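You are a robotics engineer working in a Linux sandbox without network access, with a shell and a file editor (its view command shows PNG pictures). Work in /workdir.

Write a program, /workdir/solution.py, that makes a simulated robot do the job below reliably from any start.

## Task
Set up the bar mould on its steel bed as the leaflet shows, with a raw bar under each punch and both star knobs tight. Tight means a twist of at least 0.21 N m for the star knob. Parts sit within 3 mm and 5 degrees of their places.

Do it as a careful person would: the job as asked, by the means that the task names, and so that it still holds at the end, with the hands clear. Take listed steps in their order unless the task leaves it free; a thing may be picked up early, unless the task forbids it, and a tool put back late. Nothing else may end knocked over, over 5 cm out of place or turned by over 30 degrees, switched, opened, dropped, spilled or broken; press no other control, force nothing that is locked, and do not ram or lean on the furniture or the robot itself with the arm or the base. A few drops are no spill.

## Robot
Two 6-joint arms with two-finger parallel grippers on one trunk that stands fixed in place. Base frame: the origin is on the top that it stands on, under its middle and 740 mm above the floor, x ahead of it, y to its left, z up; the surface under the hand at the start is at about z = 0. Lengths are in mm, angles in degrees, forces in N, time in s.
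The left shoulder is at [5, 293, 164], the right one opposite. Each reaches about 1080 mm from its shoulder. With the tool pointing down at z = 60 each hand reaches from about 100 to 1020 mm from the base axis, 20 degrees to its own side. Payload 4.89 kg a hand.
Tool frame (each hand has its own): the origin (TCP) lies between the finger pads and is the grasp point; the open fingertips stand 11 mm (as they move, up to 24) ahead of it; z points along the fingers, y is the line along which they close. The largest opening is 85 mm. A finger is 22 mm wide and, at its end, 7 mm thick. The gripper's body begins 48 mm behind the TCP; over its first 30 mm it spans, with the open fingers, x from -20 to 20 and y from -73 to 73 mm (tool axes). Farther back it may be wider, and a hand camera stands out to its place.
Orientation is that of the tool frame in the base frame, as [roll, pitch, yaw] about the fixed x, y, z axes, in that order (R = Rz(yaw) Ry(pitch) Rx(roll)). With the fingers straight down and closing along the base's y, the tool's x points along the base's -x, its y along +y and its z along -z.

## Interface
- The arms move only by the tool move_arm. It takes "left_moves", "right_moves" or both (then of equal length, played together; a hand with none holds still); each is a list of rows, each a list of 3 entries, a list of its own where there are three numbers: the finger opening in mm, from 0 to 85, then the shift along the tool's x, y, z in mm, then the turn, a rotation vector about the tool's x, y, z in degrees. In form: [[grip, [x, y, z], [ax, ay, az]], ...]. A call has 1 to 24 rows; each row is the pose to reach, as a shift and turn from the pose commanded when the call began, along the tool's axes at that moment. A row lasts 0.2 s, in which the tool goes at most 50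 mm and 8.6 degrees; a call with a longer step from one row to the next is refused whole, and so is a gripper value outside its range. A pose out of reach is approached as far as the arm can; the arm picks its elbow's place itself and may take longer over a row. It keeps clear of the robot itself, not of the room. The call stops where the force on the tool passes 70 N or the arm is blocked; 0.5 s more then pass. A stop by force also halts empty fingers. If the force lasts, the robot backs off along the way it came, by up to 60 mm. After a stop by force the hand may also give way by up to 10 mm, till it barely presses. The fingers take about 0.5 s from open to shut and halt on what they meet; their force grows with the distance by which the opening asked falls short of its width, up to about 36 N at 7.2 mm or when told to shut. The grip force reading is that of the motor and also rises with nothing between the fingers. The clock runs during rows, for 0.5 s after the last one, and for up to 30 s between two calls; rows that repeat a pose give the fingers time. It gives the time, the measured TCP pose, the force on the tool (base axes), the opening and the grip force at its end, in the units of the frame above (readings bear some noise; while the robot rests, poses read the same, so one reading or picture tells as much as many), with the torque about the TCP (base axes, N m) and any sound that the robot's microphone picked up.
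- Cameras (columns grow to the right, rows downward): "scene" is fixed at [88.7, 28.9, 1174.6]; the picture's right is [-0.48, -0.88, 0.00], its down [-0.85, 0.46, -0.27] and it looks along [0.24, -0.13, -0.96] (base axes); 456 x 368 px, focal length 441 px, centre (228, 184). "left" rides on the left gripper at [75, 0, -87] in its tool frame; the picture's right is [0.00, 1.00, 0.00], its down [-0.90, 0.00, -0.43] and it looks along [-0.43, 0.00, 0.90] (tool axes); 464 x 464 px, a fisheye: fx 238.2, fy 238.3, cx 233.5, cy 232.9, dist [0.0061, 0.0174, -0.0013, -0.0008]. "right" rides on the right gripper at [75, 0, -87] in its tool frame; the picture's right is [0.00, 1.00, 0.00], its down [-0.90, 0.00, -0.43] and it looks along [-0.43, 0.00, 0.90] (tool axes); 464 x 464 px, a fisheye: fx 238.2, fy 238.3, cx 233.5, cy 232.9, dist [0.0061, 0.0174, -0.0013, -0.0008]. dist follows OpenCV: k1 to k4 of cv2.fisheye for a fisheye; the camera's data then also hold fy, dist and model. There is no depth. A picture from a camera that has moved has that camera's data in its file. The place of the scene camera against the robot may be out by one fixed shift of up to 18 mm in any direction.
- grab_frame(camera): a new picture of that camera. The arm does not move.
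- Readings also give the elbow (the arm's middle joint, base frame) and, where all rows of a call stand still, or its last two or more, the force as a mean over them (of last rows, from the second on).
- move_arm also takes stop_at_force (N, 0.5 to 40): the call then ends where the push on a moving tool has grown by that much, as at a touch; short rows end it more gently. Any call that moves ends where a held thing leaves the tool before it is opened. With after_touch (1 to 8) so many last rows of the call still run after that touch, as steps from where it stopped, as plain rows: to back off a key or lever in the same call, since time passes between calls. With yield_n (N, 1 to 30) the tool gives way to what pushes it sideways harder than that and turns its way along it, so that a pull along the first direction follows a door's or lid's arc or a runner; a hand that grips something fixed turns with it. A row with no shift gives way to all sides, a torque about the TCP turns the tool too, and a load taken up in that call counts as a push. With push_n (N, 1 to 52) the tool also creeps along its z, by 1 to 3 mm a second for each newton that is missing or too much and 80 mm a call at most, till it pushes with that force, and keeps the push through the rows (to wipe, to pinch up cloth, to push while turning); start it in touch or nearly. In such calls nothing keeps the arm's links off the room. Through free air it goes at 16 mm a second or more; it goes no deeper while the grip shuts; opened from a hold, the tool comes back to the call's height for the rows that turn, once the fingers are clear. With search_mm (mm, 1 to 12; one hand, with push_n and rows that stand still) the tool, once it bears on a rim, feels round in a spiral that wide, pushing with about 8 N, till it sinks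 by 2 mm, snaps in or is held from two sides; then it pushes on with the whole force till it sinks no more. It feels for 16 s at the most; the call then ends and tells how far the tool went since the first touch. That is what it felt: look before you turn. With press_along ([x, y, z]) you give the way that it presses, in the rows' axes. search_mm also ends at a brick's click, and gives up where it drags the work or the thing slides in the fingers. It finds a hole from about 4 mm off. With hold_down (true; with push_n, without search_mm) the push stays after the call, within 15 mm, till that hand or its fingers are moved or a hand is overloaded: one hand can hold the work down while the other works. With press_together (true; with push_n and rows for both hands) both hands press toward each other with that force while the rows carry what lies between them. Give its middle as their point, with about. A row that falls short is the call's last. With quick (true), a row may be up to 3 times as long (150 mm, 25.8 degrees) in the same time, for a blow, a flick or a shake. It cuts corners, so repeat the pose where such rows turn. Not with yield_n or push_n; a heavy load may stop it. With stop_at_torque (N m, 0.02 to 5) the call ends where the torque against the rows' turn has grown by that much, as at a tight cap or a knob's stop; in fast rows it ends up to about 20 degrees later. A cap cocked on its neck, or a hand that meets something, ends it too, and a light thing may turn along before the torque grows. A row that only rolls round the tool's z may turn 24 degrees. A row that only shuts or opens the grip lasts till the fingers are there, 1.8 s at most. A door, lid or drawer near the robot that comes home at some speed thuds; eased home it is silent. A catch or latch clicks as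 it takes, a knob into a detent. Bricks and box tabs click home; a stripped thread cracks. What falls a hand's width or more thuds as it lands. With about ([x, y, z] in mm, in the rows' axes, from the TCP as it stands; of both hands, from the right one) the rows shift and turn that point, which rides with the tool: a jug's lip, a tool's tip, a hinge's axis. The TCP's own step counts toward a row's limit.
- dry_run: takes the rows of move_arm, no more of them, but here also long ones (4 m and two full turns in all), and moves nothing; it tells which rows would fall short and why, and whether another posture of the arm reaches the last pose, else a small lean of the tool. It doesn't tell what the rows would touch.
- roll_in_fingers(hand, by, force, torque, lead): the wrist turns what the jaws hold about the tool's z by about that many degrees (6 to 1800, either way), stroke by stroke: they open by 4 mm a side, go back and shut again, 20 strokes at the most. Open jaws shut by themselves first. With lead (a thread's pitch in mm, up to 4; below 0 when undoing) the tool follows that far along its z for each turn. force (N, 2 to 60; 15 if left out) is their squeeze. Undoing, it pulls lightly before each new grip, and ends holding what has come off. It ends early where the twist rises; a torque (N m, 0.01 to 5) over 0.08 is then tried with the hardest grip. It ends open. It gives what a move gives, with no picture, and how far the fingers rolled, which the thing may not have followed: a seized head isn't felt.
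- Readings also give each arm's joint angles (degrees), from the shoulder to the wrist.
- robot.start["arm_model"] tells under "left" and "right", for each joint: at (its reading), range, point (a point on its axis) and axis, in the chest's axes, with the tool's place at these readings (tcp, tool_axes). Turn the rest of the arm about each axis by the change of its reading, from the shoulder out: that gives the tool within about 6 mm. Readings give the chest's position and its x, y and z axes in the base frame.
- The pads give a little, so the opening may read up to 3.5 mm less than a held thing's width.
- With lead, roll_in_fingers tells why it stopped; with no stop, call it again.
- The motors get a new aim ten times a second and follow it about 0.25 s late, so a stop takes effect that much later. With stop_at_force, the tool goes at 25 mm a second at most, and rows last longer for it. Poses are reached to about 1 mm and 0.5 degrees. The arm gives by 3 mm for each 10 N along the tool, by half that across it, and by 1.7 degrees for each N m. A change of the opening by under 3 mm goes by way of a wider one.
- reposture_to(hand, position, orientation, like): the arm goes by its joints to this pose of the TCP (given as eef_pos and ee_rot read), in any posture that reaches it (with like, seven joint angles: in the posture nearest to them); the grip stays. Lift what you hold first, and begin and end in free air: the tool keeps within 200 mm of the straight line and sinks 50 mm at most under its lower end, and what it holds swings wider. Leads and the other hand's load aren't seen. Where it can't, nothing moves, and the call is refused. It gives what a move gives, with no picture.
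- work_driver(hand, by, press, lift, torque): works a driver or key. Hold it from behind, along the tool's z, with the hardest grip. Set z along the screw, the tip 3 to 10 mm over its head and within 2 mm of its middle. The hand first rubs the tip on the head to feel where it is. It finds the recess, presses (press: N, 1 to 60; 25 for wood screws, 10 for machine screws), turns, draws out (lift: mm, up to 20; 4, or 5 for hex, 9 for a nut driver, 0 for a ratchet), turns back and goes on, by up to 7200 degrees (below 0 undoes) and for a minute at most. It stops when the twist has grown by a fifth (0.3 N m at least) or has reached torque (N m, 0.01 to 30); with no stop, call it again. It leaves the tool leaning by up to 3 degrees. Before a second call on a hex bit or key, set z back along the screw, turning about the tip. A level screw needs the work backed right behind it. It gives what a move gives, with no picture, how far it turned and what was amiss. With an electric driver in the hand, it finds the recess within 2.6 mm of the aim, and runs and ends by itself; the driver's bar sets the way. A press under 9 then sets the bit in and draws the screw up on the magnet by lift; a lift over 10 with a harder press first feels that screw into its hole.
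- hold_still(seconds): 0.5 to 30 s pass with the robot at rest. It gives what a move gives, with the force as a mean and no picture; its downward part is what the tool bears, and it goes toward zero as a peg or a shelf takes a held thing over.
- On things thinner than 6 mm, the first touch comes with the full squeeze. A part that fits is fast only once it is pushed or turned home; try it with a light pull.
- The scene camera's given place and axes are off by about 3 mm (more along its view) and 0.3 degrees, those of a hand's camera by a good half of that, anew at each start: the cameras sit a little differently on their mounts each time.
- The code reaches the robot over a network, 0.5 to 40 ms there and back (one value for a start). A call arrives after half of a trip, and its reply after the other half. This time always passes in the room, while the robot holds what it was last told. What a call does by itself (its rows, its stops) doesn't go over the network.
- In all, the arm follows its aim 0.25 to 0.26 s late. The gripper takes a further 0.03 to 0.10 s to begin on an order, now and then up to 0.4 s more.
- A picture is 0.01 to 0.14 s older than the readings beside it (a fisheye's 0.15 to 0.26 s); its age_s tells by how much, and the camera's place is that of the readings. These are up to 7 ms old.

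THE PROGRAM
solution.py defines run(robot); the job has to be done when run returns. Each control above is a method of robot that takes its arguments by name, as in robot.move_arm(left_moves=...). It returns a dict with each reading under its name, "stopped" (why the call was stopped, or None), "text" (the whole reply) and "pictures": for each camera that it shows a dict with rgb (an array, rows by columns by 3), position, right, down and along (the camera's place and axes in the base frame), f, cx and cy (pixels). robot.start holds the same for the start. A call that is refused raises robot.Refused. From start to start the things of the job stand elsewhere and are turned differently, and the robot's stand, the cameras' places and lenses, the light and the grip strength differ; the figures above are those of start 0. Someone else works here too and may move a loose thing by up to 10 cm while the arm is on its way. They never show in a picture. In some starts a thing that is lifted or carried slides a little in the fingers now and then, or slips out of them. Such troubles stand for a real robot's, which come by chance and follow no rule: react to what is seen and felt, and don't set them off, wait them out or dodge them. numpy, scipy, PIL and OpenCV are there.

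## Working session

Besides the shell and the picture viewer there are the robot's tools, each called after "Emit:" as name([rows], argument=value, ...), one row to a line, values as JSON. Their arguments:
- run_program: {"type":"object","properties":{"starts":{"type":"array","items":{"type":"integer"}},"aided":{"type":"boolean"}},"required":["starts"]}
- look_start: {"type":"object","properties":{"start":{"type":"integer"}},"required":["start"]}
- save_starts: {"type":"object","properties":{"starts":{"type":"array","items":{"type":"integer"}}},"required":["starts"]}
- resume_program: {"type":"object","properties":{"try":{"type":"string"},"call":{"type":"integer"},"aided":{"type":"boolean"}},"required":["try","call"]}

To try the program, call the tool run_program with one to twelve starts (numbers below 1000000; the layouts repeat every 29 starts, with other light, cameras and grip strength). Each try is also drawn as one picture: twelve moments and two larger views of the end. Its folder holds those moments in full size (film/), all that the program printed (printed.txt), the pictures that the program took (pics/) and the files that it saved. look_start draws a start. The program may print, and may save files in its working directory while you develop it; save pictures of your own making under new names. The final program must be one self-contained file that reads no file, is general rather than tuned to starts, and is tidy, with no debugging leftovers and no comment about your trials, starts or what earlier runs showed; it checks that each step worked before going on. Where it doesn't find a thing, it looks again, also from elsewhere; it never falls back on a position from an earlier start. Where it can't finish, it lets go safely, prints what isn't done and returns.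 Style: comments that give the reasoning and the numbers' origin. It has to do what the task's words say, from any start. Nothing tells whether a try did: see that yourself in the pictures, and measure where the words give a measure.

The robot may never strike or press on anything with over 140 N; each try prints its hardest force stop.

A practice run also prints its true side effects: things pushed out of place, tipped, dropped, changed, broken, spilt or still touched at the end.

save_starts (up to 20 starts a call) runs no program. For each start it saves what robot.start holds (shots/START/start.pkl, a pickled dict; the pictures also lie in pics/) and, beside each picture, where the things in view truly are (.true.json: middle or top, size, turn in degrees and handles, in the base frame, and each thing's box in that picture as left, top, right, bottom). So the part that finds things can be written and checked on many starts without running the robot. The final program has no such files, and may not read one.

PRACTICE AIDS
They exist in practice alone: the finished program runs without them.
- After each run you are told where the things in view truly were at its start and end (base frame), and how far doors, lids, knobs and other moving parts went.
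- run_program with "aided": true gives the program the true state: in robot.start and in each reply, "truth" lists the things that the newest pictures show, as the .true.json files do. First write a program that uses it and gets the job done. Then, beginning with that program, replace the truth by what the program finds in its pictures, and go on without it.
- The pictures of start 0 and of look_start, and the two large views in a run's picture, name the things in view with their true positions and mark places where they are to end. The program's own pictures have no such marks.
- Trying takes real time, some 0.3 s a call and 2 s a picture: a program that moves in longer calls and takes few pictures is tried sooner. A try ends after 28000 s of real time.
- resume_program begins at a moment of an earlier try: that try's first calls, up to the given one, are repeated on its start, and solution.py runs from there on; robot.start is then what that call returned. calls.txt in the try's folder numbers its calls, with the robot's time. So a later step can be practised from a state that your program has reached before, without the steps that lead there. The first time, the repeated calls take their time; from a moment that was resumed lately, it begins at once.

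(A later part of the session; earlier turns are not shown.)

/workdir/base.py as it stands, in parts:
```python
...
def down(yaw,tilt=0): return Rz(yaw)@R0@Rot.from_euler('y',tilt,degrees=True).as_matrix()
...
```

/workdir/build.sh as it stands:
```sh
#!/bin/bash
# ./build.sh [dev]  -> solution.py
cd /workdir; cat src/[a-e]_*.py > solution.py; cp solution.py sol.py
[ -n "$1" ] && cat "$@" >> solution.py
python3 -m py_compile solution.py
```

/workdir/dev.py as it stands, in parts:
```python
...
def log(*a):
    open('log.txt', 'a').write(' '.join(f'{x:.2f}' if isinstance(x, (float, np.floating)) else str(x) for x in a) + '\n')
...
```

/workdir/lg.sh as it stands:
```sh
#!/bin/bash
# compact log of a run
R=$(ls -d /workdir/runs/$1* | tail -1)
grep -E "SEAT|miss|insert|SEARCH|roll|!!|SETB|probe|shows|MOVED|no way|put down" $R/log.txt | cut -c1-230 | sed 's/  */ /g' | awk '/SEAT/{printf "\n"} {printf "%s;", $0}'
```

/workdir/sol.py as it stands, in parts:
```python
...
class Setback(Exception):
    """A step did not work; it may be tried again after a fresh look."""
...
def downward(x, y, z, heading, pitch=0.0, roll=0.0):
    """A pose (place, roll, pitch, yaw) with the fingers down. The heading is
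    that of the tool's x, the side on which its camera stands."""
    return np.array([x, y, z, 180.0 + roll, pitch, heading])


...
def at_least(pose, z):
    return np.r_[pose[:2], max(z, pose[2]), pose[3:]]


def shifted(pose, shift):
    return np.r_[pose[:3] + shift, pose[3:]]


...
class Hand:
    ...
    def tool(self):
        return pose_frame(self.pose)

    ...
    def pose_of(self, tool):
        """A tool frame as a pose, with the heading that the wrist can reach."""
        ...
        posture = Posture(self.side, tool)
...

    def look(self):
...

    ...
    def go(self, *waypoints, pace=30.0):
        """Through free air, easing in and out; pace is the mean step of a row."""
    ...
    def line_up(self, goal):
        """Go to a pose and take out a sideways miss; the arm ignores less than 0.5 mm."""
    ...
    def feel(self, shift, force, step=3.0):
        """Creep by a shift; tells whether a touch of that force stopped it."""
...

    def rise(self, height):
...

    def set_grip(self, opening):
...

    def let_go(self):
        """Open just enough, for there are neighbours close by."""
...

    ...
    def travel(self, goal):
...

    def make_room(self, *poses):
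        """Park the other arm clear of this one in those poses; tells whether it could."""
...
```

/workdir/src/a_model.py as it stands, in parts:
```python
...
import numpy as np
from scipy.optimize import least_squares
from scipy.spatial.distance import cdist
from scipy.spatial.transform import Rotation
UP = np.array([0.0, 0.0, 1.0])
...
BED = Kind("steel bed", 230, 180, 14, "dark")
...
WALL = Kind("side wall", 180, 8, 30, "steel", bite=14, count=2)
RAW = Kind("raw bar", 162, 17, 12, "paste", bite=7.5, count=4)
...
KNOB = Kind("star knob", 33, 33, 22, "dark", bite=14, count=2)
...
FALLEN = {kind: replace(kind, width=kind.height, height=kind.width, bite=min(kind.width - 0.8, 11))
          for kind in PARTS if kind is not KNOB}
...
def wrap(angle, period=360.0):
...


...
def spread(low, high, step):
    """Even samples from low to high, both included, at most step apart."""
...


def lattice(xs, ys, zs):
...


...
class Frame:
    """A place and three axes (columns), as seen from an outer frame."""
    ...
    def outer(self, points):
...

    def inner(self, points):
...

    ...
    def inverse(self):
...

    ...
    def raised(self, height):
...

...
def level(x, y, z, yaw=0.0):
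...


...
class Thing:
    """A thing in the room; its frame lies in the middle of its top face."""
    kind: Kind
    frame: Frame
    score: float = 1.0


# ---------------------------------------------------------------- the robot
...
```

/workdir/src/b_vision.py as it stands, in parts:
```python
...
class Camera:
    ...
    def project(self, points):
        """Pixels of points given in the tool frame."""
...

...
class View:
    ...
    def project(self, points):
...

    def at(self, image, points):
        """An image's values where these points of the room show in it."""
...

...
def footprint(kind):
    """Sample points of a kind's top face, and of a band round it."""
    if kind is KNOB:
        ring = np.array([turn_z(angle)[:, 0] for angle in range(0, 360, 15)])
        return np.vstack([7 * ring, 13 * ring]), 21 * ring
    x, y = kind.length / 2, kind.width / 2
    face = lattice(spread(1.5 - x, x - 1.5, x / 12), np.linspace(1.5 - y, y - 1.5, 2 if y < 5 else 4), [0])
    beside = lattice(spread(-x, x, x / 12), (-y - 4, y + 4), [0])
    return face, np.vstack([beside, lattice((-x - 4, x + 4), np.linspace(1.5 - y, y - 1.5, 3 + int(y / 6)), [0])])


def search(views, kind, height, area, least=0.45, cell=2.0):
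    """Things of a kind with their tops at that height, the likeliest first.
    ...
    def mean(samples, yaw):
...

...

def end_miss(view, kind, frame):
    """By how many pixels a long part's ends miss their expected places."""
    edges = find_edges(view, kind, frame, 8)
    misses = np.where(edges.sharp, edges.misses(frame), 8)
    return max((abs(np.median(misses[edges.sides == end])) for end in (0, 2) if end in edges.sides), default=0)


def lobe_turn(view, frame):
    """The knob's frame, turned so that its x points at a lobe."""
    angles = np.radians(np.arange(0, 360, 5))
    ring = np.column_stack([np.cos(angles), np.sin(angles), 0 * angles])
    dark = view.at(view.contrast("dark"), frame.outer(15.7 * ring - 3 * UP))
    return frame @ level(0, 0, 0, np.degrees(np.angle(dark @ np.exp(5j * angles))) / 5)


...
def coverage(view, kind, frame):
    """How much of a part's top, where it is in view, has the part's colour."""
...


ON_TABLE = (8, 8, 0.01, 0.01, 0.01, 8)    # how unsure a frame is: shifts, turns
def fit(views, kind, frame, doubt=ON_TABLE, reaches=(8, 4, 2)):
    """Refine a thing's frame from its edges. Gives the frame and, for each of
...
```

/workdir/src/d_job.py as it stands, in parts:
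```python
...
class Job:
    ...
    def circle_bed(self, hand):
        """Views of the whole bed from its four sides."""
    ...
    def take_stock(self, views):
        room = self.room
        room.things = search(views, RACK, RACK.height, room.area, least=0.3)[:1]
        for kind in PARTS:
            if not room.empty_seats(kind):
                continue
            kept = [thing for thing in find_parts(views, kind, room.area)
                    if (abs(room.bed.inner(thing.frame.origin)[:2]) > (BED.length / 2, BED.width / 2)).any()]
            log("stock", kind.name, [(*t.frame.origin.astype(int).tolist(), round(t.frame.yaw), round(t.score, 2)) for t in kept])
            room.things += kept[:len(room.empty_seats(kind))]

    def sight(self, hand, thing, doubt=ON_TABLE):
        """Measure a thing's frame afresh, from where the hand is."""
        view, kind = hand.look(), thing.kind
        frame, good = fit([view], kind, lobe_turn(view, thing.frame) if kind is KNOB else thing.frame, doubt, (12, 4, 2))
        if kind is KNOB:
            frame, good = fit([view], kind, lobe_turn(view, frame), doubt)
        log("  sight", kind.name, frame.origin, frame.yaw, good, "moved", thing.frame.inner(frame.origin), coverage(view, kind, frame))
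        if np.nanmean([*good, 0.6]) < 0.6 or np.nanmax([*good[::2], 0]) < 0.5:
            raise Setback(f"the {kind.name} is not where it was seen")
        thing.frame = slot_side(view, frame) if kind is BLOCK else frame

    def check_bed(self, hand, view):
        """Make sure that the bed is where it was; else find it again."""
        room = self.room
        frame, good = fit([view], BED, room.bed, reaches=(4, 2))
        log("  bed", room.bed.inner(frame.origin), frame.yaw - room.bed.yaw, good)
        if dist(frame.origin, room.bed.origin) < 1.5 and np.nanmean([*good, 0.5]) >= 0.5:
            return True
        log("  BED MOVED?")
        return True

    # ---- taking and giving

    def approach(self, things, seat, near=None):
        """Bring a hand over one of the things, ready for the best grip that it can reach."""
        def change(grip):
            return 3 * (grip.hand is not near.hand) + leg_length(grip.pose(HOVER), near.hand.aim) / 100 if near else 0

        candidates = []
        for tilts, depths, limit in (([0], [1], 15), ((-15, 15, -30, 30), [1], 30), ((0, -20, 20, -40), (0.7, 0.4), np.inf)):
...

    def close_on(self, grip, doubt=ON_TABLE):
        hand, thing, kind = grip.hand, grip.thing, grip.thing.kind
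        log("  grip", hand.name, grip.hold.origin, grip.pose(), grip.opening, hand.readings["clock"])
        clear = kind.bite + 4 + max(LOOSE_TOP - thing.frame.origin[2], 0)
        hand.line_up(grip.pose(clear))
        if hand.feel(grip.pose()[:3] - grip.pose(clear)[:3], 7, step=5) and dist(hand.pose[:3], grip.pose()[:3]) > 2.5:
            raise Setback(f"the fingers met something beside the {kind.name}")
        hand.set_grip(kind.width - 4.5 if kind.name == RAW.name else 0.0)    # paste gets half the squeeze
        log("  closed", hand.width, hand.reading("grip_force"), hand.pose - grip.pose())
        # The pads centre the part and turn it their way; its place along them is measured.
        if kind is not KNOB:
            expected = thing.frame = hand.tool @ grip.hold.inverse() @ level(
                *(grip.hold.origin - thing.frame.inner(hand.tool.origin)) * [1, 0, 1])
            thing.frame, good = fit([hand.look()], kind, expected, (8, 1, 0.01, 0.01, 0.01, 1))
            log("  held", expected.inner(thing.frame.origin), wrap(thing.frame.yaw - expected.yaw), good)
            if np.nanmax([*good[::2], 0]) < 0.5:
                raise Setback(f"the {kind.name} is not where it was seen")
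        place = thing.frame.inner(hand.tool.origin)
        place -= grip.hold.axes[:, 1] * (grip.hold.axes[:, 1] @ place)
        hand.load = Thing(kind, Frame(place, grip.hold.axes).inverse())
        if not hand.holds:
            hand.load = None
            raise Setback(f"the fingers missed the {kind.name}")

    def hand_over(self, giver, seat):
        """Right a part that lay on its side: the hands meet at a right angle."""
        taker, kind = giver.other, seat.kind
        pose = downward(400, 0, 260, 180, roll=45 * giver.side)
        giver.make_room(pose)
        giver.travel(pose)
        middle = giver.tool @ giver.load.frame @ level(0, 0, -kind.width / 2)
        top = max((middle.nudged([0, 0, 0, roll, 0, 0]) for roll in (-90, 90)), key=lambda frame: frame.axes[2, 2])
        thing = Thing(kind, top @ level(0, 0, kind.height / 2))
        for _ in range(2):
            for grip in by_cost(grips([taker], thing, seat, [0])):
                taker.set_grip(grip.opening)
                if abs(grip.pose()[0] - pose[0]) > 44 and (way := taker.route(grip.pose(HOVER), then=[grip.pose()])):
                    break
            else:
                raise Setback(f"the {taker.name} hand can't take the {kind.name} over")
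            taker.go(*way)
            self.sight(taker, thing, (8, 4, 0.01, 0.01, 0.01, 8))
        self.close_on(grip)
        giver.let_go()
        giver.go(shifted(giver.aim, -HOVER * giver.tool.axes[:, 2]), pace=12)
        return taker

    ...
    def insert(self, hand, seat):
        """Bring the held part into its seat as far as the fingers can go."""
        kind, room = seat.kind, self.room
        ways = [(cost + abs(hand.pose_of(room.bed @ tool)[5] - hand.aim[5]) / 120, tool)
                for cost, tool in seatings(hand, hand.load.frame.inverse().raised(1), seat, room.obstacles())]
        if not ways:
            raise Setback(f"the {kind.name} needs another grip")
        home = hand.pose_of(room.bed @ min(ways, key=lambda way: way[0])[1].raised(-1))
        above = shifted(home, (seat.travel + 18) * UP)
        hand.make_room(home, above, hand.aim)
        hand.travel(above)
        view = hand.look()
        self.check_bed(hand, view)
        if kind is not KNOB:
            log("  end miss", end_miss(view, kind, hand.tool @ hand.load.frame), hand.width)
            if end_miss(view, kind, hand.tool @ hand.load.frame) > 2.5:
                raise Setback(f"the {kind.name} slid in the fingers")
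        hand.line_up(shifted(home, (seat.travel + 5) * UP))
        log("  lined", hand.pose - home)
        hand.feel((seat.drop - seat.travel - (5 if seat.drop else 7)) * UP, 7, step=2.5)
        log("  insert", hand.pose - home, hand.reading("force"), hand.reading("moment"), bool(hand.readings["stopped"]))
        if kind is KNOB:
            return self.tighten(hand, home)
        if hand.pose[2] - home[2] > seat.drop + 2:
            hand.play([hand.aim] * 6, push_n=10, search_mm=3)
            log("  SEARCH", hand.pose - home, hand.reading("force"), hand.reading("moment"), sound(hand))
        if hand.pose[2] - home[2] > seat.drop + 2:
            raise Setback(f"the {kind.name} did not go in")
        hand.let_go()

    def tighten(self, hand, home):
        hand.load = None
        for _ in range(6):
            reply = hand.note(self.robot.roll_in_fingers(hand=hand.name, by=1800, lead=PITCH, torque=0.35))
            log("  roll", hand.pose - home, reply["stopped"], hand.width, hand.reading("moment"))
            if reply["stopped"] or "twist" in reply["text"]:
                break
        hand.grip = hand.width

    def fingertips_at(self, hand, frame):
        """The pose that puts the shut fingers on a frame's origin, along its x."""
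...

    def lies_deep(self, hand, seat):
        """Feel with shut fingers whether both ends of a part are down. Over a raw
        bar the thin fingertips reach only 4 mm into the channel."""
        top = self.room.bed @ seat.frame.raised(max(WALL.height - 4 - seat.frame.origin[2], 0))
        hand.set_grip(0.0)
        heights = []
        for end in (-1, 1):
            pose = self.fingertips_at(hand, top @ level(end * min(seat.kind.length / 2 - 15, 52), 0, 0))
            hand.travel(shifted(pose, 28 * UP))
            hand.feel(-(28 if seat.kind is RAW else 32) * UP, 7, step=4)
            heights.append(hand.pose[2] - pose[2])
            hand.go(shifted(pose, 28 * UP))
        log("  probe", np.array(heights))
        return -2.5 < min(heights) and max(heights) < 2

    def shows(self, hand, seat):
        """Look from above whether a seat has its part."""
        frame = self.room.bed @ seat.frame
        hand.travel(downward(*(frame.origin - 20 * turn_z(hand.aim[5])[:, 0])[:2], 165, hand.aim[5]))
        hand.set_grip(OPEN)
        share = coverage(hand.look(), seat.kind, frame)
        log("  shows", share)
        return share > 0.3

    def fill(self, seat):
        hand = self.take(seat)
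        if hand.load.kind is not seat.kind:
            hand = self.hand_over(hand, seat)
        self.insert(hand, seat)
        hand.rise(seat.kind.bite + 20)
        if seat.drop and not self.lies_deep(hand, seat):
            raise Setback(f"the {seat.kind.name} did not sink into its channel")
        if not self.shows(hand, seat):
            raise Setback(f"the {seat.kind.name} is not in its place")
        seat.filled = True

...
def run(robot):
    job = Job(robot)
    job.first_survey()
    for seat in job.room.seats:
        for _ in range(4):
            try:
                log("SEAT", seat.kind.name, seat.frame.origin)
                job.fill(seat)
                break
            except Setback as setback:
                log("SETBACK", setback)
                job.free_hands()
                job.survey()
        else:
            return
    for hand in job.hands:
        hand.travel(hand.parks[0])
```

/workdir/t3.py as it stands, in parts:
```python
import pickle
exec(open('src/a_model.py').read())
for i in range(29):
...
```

View /workdir/v/m.png

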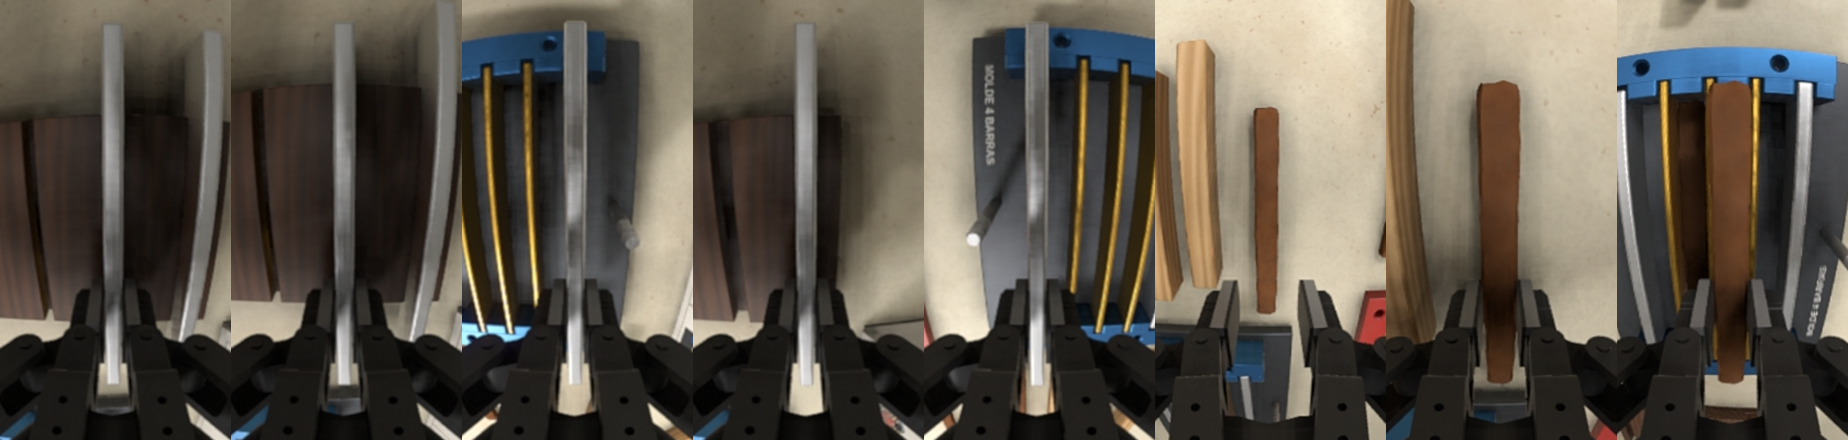

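```bash
cd /workdir && python3 - <<'E'
s=open('src/b_vision.py').read()
old=s[s.index("def end_miss"):s.index("def lobe_turn")]
s=s.replace(old,'''def end_places(view, kind, frame):
    """How far a long part's two ends show from where they should, along its x.

    An end is the first sharp change of colour on the way out along the middle
    line; that holds before any background."""
    steps, places = np.arange(-14, 14, 0.2), []
    for end in (1, -1):
        lines = frame.outer(lattice(end * (kind.length / 2 + steps), np.array([-1, 0, 1]) * min(kind.width / 6, 2), [0]))
        colours = view.at(view.balanced, lines).reshape(len(steps), 3, 3).mean(axis=1)
        pixel = len(steps) / dist(*view.project(lines[[1, -2]]))
        change = pixel * np.linalg.norm(gaussian_filter1d(colours, 0.7 * pixel, axis=0, order=1), axis=1)
        peaks, _ = find_peaks(change, height=max(0.04, 0.4 * change.max()))
        places.append(end * steps[peaks[0] if len(peaks) else -1])
    return np.array(places)


''')
open('src/b_vision.py','w').write(s)
s=open('src/a_model.py').read().replace("from scipy.optimize import least_squares\n","from scipy.ndimage import gaussian_filter1d\nfrom scipy.optimize import least_squares\nfrom scipy.signal import find_peaks\n")
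s=s.replace('''    score: float = 1.0
''','''    score: float = 1.0
    ends: np.ndarray = None    # of a held part: how they showed when it was gripped
''')
open('src/a_model.py','w').write(s)

s=open('src/d_job.py').read()
s=s.replace('''        if np.nanmean([*good, 0.6]) < 0.6 or np.nanmax([*good[::2], 0]) < 0.5:
''','''        if kind is not KNOB:    # its ends are short and may be ragged, so they get more leeway
            log("  ends", end_places(view, kind, frame))
            good[::2] = np.where(np.isnan(good[::2]), np.nan, abs(end_places(view, kind, frame)) < 4)
        if not np.nanmax([*good[::2], 0]) > 0.5 or np.nanmean(good) < 0.6:
''')
old=s[s.index("    def check_bed"):s.index("    # ---- taking and giving")]
s=s.replace(old,'''    def track_bed(self, view):
        """Follow the bed, which fitting a part can shift; tells whether it is still there."""
        frame, good = fit([view], BED, self.room.bed, (1, 1, 0.01, 0.01, 0.01, 1), (6, 3, 2))
        log("  bed", self.room.bed.inner(frame.origin), frame.yaw - self.room.bed.yaw, good)
        found = np.nanmean([*good[1::2], 0.5]) > 0.55 and np.nanmax([*good[::2], 0]) > 0.4
        if found:
            self.room.bed = level(*frame.origin[:2], BED.height, frame.yaw)
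        return found

    def find_bed(self, hand):
        """Find the bed again after it was moved."""
        log("  BED MOVED")
        hand.go(at_least(hand.aim, 150))
        hand.make_room(downward(380, 0, 280, 180))
        hand.travel(downward(380, 0, 280, 180))
        beds = search([hand.look()], BED, BED.height, self.room.area, least=0.3, cell=3)
        if not beds:
            raise Setback("the bed was not seen")
        x, y, z = beds[0].frame.origin
        self.room.bed = level(x, y, z, self.room.bed.yaw + wrap(beds[0].frame.yaw - self.room.bed.yaw, 180))
        self.room.bed, _ = fit(self.circle_bed(hand), BED, self.room.bed)

''')
old=s[s.index("        # The pads centre the part"):s.index("    def hand_over")]
s=s.replace(old,'''        # The pads centre the part and turn it their way; along them it stays where it lay.
        place = thing.frame.inner(hand.tool.origin)
        place -= grip.hold.axes[:, 1] * (grip.hold.axes[:, 1] @ place)
        if kind is RAW and hand.width < RAW.height + 1.5:
            kind, place = FALLEN[RAW], place - (RAW.width - RAW.height) * UP
        load = hand.load = Thing(kind, Frame(place, grip.hold.axes).inverse())
        load.ends = self.ends_in_hand(hand, hand.look())
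        log("  held", load.ends)
        if not hand.holds or abs(load.ends[0]) > 4:
            hand.load = None
            raise Setback(f"the fingers missed the {kind.name}")

    def ends_in_hand(self, hand, view):
        """How the held part's ends show: first the one under the camera."""
        if hand.load.kind is KNOB:
            return np.zeros(2)
        ends = end_places(view, hand.load.kind, view.tool @ hand.load.frame)
        return ends if hand.load.frame.axes[0, 0] > 0 else -ends[::-1]

''')
s=s.replace("def close_on(self, grip, doubt=ON_TABLE):","def close_on(self, grip):")
old=s[s.index("        home = hand.pose_of(room.bed @ min(ways"):s.index("    def tighten")]
s=s.replace(old,'''        tool = min(ways, key=lambda way: way[0])[1].raised(-1)
        for _ in range(3):
            above = hand.pose_of(room.bed @ tool.raised(seat.travel + 18))
            hand.make_room(above, hand.aim)
            hand.travel(above)
            if self.track_bed(view := hand.look()):
                break
            self.find_bed(hand)
        slide = self.ends_in_hand(hand, view) - hand.load.ends
        log("  slide", slide, hand.width)
        if abs(slide[0]) > 1.3:
            raise Setback(f"the {kind.name} slid in the fingers")
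        for aside in ((0, 0), (0, 0), (1, 0), (-1, 0), (0, 0.8), (0, -0.8), (2, 0), (-2, 0)):
            home = hand.pose_of(room.bed @ level(*aside, 0) @ tool)
            hand.line_up(shifted(home, (seat.travel + 5) * UP))
            log("  lined", hand.pose - home)
            if self.sink(hand, seat, home[2]):
                return home
        raise Setback(f"the {kind.name} did not go in")

    def sink(self, hand, seat, home_z):
        """Lower the held part, harder only once it has entered; tells whether it got down."""
        goal = home_z + seat.drop
        for force in (7, 12, 12):
            hand.feel((goal - hand.aim[2] - (0 if seat.drop else 2)) * UP, force, step=2.5)
            log("  insert", hand.pose[2] - goal, bool(hand.readings["stopped"]))
            if hand.pose[2] < goal + 1.7 or seat.kind is KNOB:
                return True
            if hand.pose[2] > home_z + seat.travel - 6:
                break
        return False

''')
old=s[s.index("    def lies_deep"):s.index("    def shows")]
s=s.replace(old,'''    def height_at(self, hand, seat, end):
        """Feel with shut fingers how far one end of a part stands too high. Over
        a raw bar the thin fingertips reach only 4 mm into the channel."""
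        top = self.room.bed @ seat.frame.raised(max(WALL.height - 4 - seat.frame.origin[2], 0))
        pose = self.fingertips_at(hand, top @ level(55 * end, 0, 0))
        hand.set_grip(0.0)
        hand.travel(shifted(pose, 28 * UP))
        hand.feel(-(28 if seat.kind is RAW else 32) * UP, 7, step=4)
        height = hand.pose[2] - pose[2]
        hand.go(shifted(pose, 28 * UP))
        log("  probe", height)
        return height

    def nudge(self, hand, seat, end):
        """Ease in an end that hangs on the mould's rim: centre it between the
        fingers, then push it off the end block."""
        kind, bed = seat.kind, self.room.bed
        pinch = self.fingertips_at(hand, bed @ seat.frame @ level(60 * end, 0, seat.drop - kind.bite))
        hand.travel(shifted(pinch, 25 * UP))
        hand.set_grip(kind.width + 12)
        hand.feel(-25 * UP, 5)
        hand.set_grip(kind.width - 3)
        hand.set_grip(kind.width + 6)
        hand.rise(25)
        hand.set_grip(0.0)
        push = self.fingertips_at(hand, bed @ level(end * (kind.length / 2 + 35), seat.frame.origin[1], WALL.height + 2.5))
        hand.travel(shifted(push, 45 * UP))
        hand.feel(-45 * UP, 5, step=5)
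        hand.feel(-end * 23.5 * bed.axes[:, 0], 4)    # half a finger's width short of the end's place
        hand.go(shifted(hand.aim, 4 * end * bed.axes[:, 0]))
        hand.rise(45)

    def press_home(self, hand, seat):
        """Make sure that a part which fell the last of its way is down at both ends."""
        for end in (-1, 1):
            for tries_left in (2, 1, 0):
                if abs(self.height_at(hand, seat, end)) < 2.2:
                    break
                if not tries_left:
                    raise Setback(f"the {seat.kind.name} did not sink into its channel")
                self.nudge(hand, seat, end)

''')
s=s.replace('''        share = coverage(hand.look(), seat.kind, frame)
''','''        self.track_bed(view := hand.look())
        share = coverage(view, seat.kind, self.room.bed @ seat.frame)
''')
old=s[s.index("        self.insert(hand, seat)\n"):s.index("        if not self.shows")]
s=s.replace(old,'''        home = self.insert(hand, seat)
        if seat.kind is KNOB:
            self.tighten(hand, home)
        else:
            hand.let_go()
        hand.rise(seat.kind.bite + 20)
        if seat.drop:
            self.press_home(hand, seat)
''')
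s=s.replace('log("SEAT", seat.kind.name, seat.frame.origin)','log("SEAT", seat.kind.name, job.hands[0].readings["clock"], round(time.time() - T0), round(time.process_time()))')
s=s.replace("round(t.score, 2))","round(float(t.score), 2))")
open('src/d_job.py','w').write(s)
s=open('src/b_vision.py').read()
s=s.replace('''    beside = lattice(''','''    if kind is BED:    # the mould covers its middle
        face = lattice(spread(3 - x, x - 3, x / 12), (3 - y, 20 - y, y - 20, y - 3), [0])
    beside = lattice(''')
open('src/b_vision.py','w').write(s)
E
echo "T0 = time.time()" >> dev.py; sed -i 's/SEAT|miss|/SEAT|slide|/' lg.sh; ./build.sh dev.py
```

```text
(no output)
```

Emit:
run_program(starts=[5])

```text
start 5: the program ran to its end; ended at 354 s after 226 calls; force stops 0; side effects: none; picture: runs/020_start5/film.png
truly, at the start (base frame, mm): steel mould bed middle [431.0, 9.0, 41.0], turned -85.0 degrees; slotted end block middle [178.0, 254.0, 15.0], turned 165.0 degrees; slotted end block middle [266.0, 366.0, 15.0], turned 172.0 degrees; brass divider middle [353.0, 281.0, 23.0], turned -95.0 degrees; brass divider middle [391.0, 278.0, 23.0], turned -95.0 degrees; brass divider middle [429.0, 275.0, 23.0], turned -95.0 degrees; thick side wall middle [606.0, 333.0, 15.0], turned -83.0 degrees; thick side wall middle [504.0, 269.0, 23.0], turned -95.0 degrees; raw paste bar middle [205.0, -276.0, 6.0], turned -97.0 degrees; wooden punch middle [347.0, -220.0, 16.0], turned 86.0 degrees; raw paste bar middle [259.0, -262.0, 6.0], turned -93.0 degrees; wooden punch middle [416.0, -271.0, 16.0], turned -107.0 degrees; raw paste bar middle [299.0, -255.0, 6.0], turned -90.0 degrees; wooden punch middle [477.0, -251.0, 16.0], turned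 -91.0 degrees; raw paste bar middle [91.0, -92.0, 6.0], turned 100.0 degrees; wooden punch middle [627.0, -328.0, 16.0], turned 161.0 degrees
truly, at the end (base frame, mm): steel mould bed middle [431.0, 9.0, 41.0], turned -85.0 degrees; slotted end block middle [423.0, 104.0, 29.0], turned 95.0 degrees; slotted end block middle [265.0, 366.0, 15.0], turned 172.0 degrees; brass divider middle [353.0, 281.0, 23.0], turned -95.0 degrees; brass divider middle [391.0, 278.0, 23.0], turned -95.0 degrees; brass divider middle [429.0, 275.0, 23.0], turned -95.0 degrees; thick side wall middle [606.0, 333.0, 15.0], turned -83.0 degrees; thick side wall middle [504.0, 269.0, 23.0], turned -95.0 degrees; raw paste bar middle [205.0, -276.0, 6.0], turned -97.0 degrees; wooden punch middle [347.0, -220.0, 16.0], turned 86.0 degrees; raw paste bar middle [259.0, -262.0, 6.0], turned -93.0 degrees; wooden punch middle [416.0, -271.0, 16.0], turned -107.0 degrees; raw paste bar middle [299.0, -255.0, 6.0], turned -90.0 degrees; wooden punch middle [477.0, -251.0, 16.0], turned -91.0 degrees; raw paste bar middle [91.0, -92.0, 6.0], turned 100.0 degrees; wooden punch middle [627.0, -328.0, 16.0], turned 161.0 degrees
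```

```bash
cd /workdir; ./lg.sh
```

```text
SEAT end block 71.70 54 12; slide [-0.8 0.2] 24.20; insert 11.20 True; insert 0.20 True; shows 0.97;
SEAT end block 124.00 87 13;SETBACK the fingers missed the end block;
SEAT end block 176.20 126 24;SETBACK the fingers missed the end block;
SEAT end block 235.20 170 34;SETBACK the fingers missed the end block;
SEAT end block 293.80 212 43;SETBACK the fingers missed the end block;
```

```bash
cd /workdir && wc -l src/*.py dev.py && cat src/a_model.py && cat build.sh lg.sh dev.py
```

```text
  209 src/a_model.py
  404 src/b_vision.py
  346 src/c_motion.py
  437 src/d_job.py
   33 dev.py
 1429 total
"""Set up the four-bar mould on its steel bed, in the order of the leaflet.

The leaflet's steps: two end blocks on the bed's pins, slots inward; three
dividers and two side walls in the slots; a raw bar in each channel; a punch on
each bar; the clamp bar over the studs; both star knobs screwed tight.

Everything is found with the hand cameras, whose mounts are first calibrated on
the bed. Each part is looked at just before it is gripped, in the fingers just
before it is fitted, and in its seat afterwards. Units: mm, degrees, N, N m.
"""
from dataclasses import dataclass, replace
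from functools import cache, cached_property
from itertools import product
from math import dist

import cv2
import numpy as np
from scipy.ndimage import gaussian_filter1d
from scipy.optimize import least_squares
from scipy.signal import find_peaks
from scipy.spatial.distance import cdist
from scipy.spatial.transform import Rotation

UP = np.array([0.0, 0.0, 1.0])


# ------------------------------------------------------------------ the kit

@dataclass(frozen=True)
class Kind:
    """A sort of thing. Its own x runs along its length, its z upward."""
    name: str
    length: float
    width: float
    height: float
    colour: str
    bite: float = 0.0    # how far the fingertips reach below its top
    count: int = 1


# Sizes are those of the kit. A bite leaves the fingertips 2 mm or more over
# whatever is beside the part: the table, the rack or the mould's plates.
BED = Kind("steel bed", 230, 180, 14, "dark")
RACK = Kind("rack", 182, 110, 20, "walnut")
BLOCK = Kind("end block", 128, 24, 30, "blue", bite=20, count=2)
DIVIDER = Kind("brass divider", 180, 4, 30, "brass", bite=14, count=3)
WALL = Kind("side wall", 180, 8, 30, "steel", bite=14, count=2)
RAW = Kind("raw bar", 162, 17, 12, "paste", bite=7.5, count=4)
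PUNCH = Kind("punch", 165, 18, 32, "wood", bite=11, count=4)
CLAMP = Kind("clamp bar", 186, 28, 14, "red", bite=11)
KNOB = Kind("star knob", 33, 33, 22, "dark", bite=14, count=2)
PARTS = (BLOCK, DIVIDER, WALL, RAW, PUNCH, CLAMP, KNOB)
# The shape that a long part shows when it has fallen on its side.
FALLEN = {kind: replace(kind, width=kind.height, height=kind.width, bite=min(kind.width - 0.8, 11))
          for kind in PARTS if kind is not KNOB}

PIN_X, PIN_Y, PIN_TOP = 99.5, 34.0, 30.0    # the bed's pins, from its middle
STUD_Y, STUD_TOP = 76.0, 82.0               # its two M8 studs
HOLE_BACK = 4.0                             # a block's holes, behind its middle
SLOT_DEPTH = 8.0
DIVIDER_SLOTS = (0.0, -23.0, 23.0)          # channels are 19 wide
WALL_SLOTS = (-48.0, 48.0)
CHANNELS = (-11.5, 11.5, -34.5, 34.5)
RACK_FLOOR = 8.0                            # plates stand this high in the rack
LOBE_AT, LOBE_RADIUS = 10.0, 7.0            # the five round lobes of a knob

# The leaflet is an A3 sheet that leans back on a stand against the room's wall.
SHEET_WIDTH, SHEET_LENGTH, SHEET_LEAN = 424.0, 305.0, np.radians(58)
STAND_DEPTH, TABLE_WIDTH = 200.0, 1200.0


def wrap(angle, period=360.0):
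    return (angle + period / 2) % period - period / 2


def turn_z(angle):
    return Rotation.from_euler("z", angle, degrees=True).as_matrix()


def turn_by(vector):
    return Rotation.from_rotvec(vector, degrees=True).as_matrix()


def spread(low, high, step):
    """Even samples from low to high, both included, at most step apart."""
    return np.linspace(low, high, int(np.ceil(abs(high - low) / step)) + 1)


def lattice(xs, ys, zs):
    return np.array(list(product(xs, ys, zs)), float)


@dataclass(frozen=True, eq=False)
class Frame:
    """A place and three axes (columns), as seen from an outer frame."""
    origin: np.ndarray
    axes: np.ndarray

    def outer(self, points):
        return np.asarray(points) @ self.axes.T + self.origin

    def inner(self, points):
        return (np.asarray(points) - self.origin) @ self.axes

    def __matmul__(self, other):
        return Frame(self.outer(other.origin), self.axes @ other.axes)

    def inverse(self):
        return Frame(-self.origin @ self.axes, self.axes.T)

    def nudged(self, change):
        """Shifted along and turned about its own axes by six numbers."""
        return self @ Frame(np.asarray(change[:3], float), turn_by(change[3:]))

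    def raised(self, height):
        return Frame(self.origin + height * UP, self.axes)

    @property
    def yaw(self):
        return np.degrees(np.arctan2(self.axes[1, 0], self.axes[0, 0]))


def level(x, y, z, yaw=0.0):
    return Frame(np.array([x, y, z], float), turn_z(yaw))


@dataclass(eq=False)
class Thing:
    """A thing in the room; its frame lies in the middle of its top face."""
    kind: Kind
    frame: Frame
    score: float = 1.0
    ends: np.ndarray = None    # of a held part: how they showed when it was gripped


# ---------------------------------------------------------------- the robot

OPEN = 85.0
SIDE = {"left": 1, "right": -1}
# The arms' measures, from robot.start["arm_model"].
HUB = np.array([60.0, 420.0, 164.0])
UPPER_ARM, FOREARM, WRIST_ASIDE, WRIST_AHEAD, WRIST_TO_TCP = 425.0, 392.0, 134.0, 100.0, 242.0


def fingertip(opening):
    """How far the fingertips stand ahead of the TCP: 11 open, 24 nearly shut.

    Each finger swings on a link of 57.5 mm."""
    return np.sqrt(57.5 ** 2 - (opening / 2 - 5.5) ** 2) - 33.0


def as_spheres(*rods):
    """Rods (start, end, radius) as rows of spheres (x, y, z, radius)."""
    return np.vstack([np.linspace([*start, radius], [*end, radius], 2 + int(1.5 * dist(start, end) / radius))
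                      for start, end, radius in rods])


MAST = as_spheres(([0, 0, 15], [0, 0, 60], 52), ([45, 0, 100], [-90, 0, 100], 32), ([0, 0, 110], [-165, 0, 770], 22))


def sphere_gap(these, those):
    return (cdist(these[:, :3], those[:, :3]) - these[:, 3:] - those[:, 3]).min()


class Posture:
    """Where an arm's links are for a given tool frame, with its elbow up."""

    def __init__(self, side, tool):
        self.tool, self.hub, self.wrist = tool, HUB * [1, side, 1], tool.outer([0, 0, -WRIST_TO_TCP])
        x, y, _ = self.wrist - self.hub
        swing = np.arctan2(-side * y, x) - np.arcsin(min(WRIST_ASIDE / np.hypot(x, y), 1))
        ahead = np.array([np.cos(swing), -side * np.sin(swing), 0])
        self.aside = -np.array([np.sin(swing), side * np.cos(swing), 0])
        axis = side * np.cross(self.aside, tool.axes[:, 2])
        self.bend = self.wrist - WRIST_AHEAD * axis / np.linalg.norm(axis)
        self.cuff = self.bend - WRIST_ASIDE * self.aside
        way, span = self.cuff - self.hub, dist(self.cuff, self.hub)
        lean = np.arctan2(way @ ahead, way[2]) - np.arccos(
            min((UPPER_ARM ** 2 + span ** 2 - FOREARM ** 2) / (2 * UPPER_ARM * span), 1))
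        self.elbow = self.hub + UPPER_ARM * (np.sin(lean) * ahead + np.cos(lean) * UP)
        self.neutral = 180 - side * np.degrees(swing)    # the heading with the last joint in mid range
        self.twist = wrap(tool.yaw - self.neutral)
        self.in_range = 140 < span < UPPER_ARM + FOREARM - 15 and abs(self.twist) < 168

    @cached_property
    def upper(self):
        """Spheres round the arm's foot, shoulder and upper arm."""
        foot, shoulder, elbow = self.hub * [1, 1, 0], self.hub + 138 * self.aside, self.elbow + 138 * self.aside
        return as_spheres((foot, foot + 10 * UP, 76), (foot + 40 * UP, self.hub + 20 * UP, 62),
                          (self.hub, shoulder + 20 * self.aside, 66), (shoulder, elbow, 54))

    @cached_property
    def middle(self):
        """Spheres round the elbow and the forearm."""
        return as_spheres((self.elbow, self.elbow + 155 * self.aside, 60), (self.elbow, self.cuff, 40))

    @cached_property
    def lower(self):
        """Spheres round the wrist, the gripper and its camera."""
        cap, palm, camera, *knuckles = self.tool.outer(
            [[0, 0, -260], [0, 0, -20], [75, 0, -100], [0, -45, -65], [0, 45, -65]])
        return as_spheres((self.cuff - 10 * self.aside, self.bend, 48), (self.bend, self.wrist, 52),
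                          (cap, self.tool.outer([0, 0, -90]), 46), (palm, camera, 26), (*knuckles, 30))

    @cached_property
    def spheres(self):
        return np.vstack([self.upper, self.middle, self.lower])


#!/bin/bash
# ./build.sh [dev]  -> solution.py
cd /workdir; cat src/[a-e]_*.py > solution.py; cp solution.py sol.py
[ -n "$1" ] && cat "$@" >> solution.py
python3 -m py_compile solution.py
#!/bin/bash
# compact log of a run
R=$(ls -d /workdir/runs/$1* | tail -1)
grep -E "SEAT|slide|insert|SEARCH|roll|!!|SETB|probe|shows|MOVED|no way|put down" $R/log.txt | cut -c1-230 | sed 's/  */ /g' | awk '/SEAT/{printf "\n"} {printf "%s;", $0}'


# ---- development hooks
import pickle, time
np.set_printoptions(precision=2, suppress=True, linewidth=250)
def log(*a):
    open('log.txt', 'a').write(' '.join(f'{x:.2f}' if isinstance(x, (float, np.floating)) else str(x) for x in a) + '\n')
_std = ('clock', 'left_', 'right_', 'chest', 'left joints', 'right joints')
def sound(hand):
    return (hand.readings['stopped'] or '')[:90]
_look = Hand.look
_n = [0]
def _l(self):
    v = _look(self)
    pickle.dump(dict(n=_n[0], h=self.name, pose=self.pose, width=self.width, spheres=v.spheres, mount=(v.camera.mount.origin, v.camera.mount.axes),
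                     sheet=self.room.sheet and self.room.sheet.origin, bed=self.room.bed and (*self.room.bed.origin, self.room.bed.yaw)), open('views.pkl', 'ab'))
    open('log.txt', 'a').write(f'<{_n[0]}>')
    _n[0] += 1
    return v
Hand.look = _l
def _cf(self, poses):
    halves = [half for pair in zip([self.aim, *poses], poses) for half in (np.mean(pair, axis=0), pair[1])]
    t = self.robot.dry_run(**self.rows(halves))["text"]
    if "would fall short" in t: log("   dry", self.name, self.aim, [p.round().tolist() for p in poses], t[:500])
    return "would fall short" not in t
Hand.can_follow = _cf
_note = Hand.note
def _nt(self, reply, aim=None):
    extra = [l for l in reply['text'].split('\n') if not l.startswith(_std + ('stops so far', 'stopped in row'))]
    if extra: log("   !!", reply['clock'], extra)
    return _note(self, reply, aim)
Hand.note = _nt
T0 = time.time()
```

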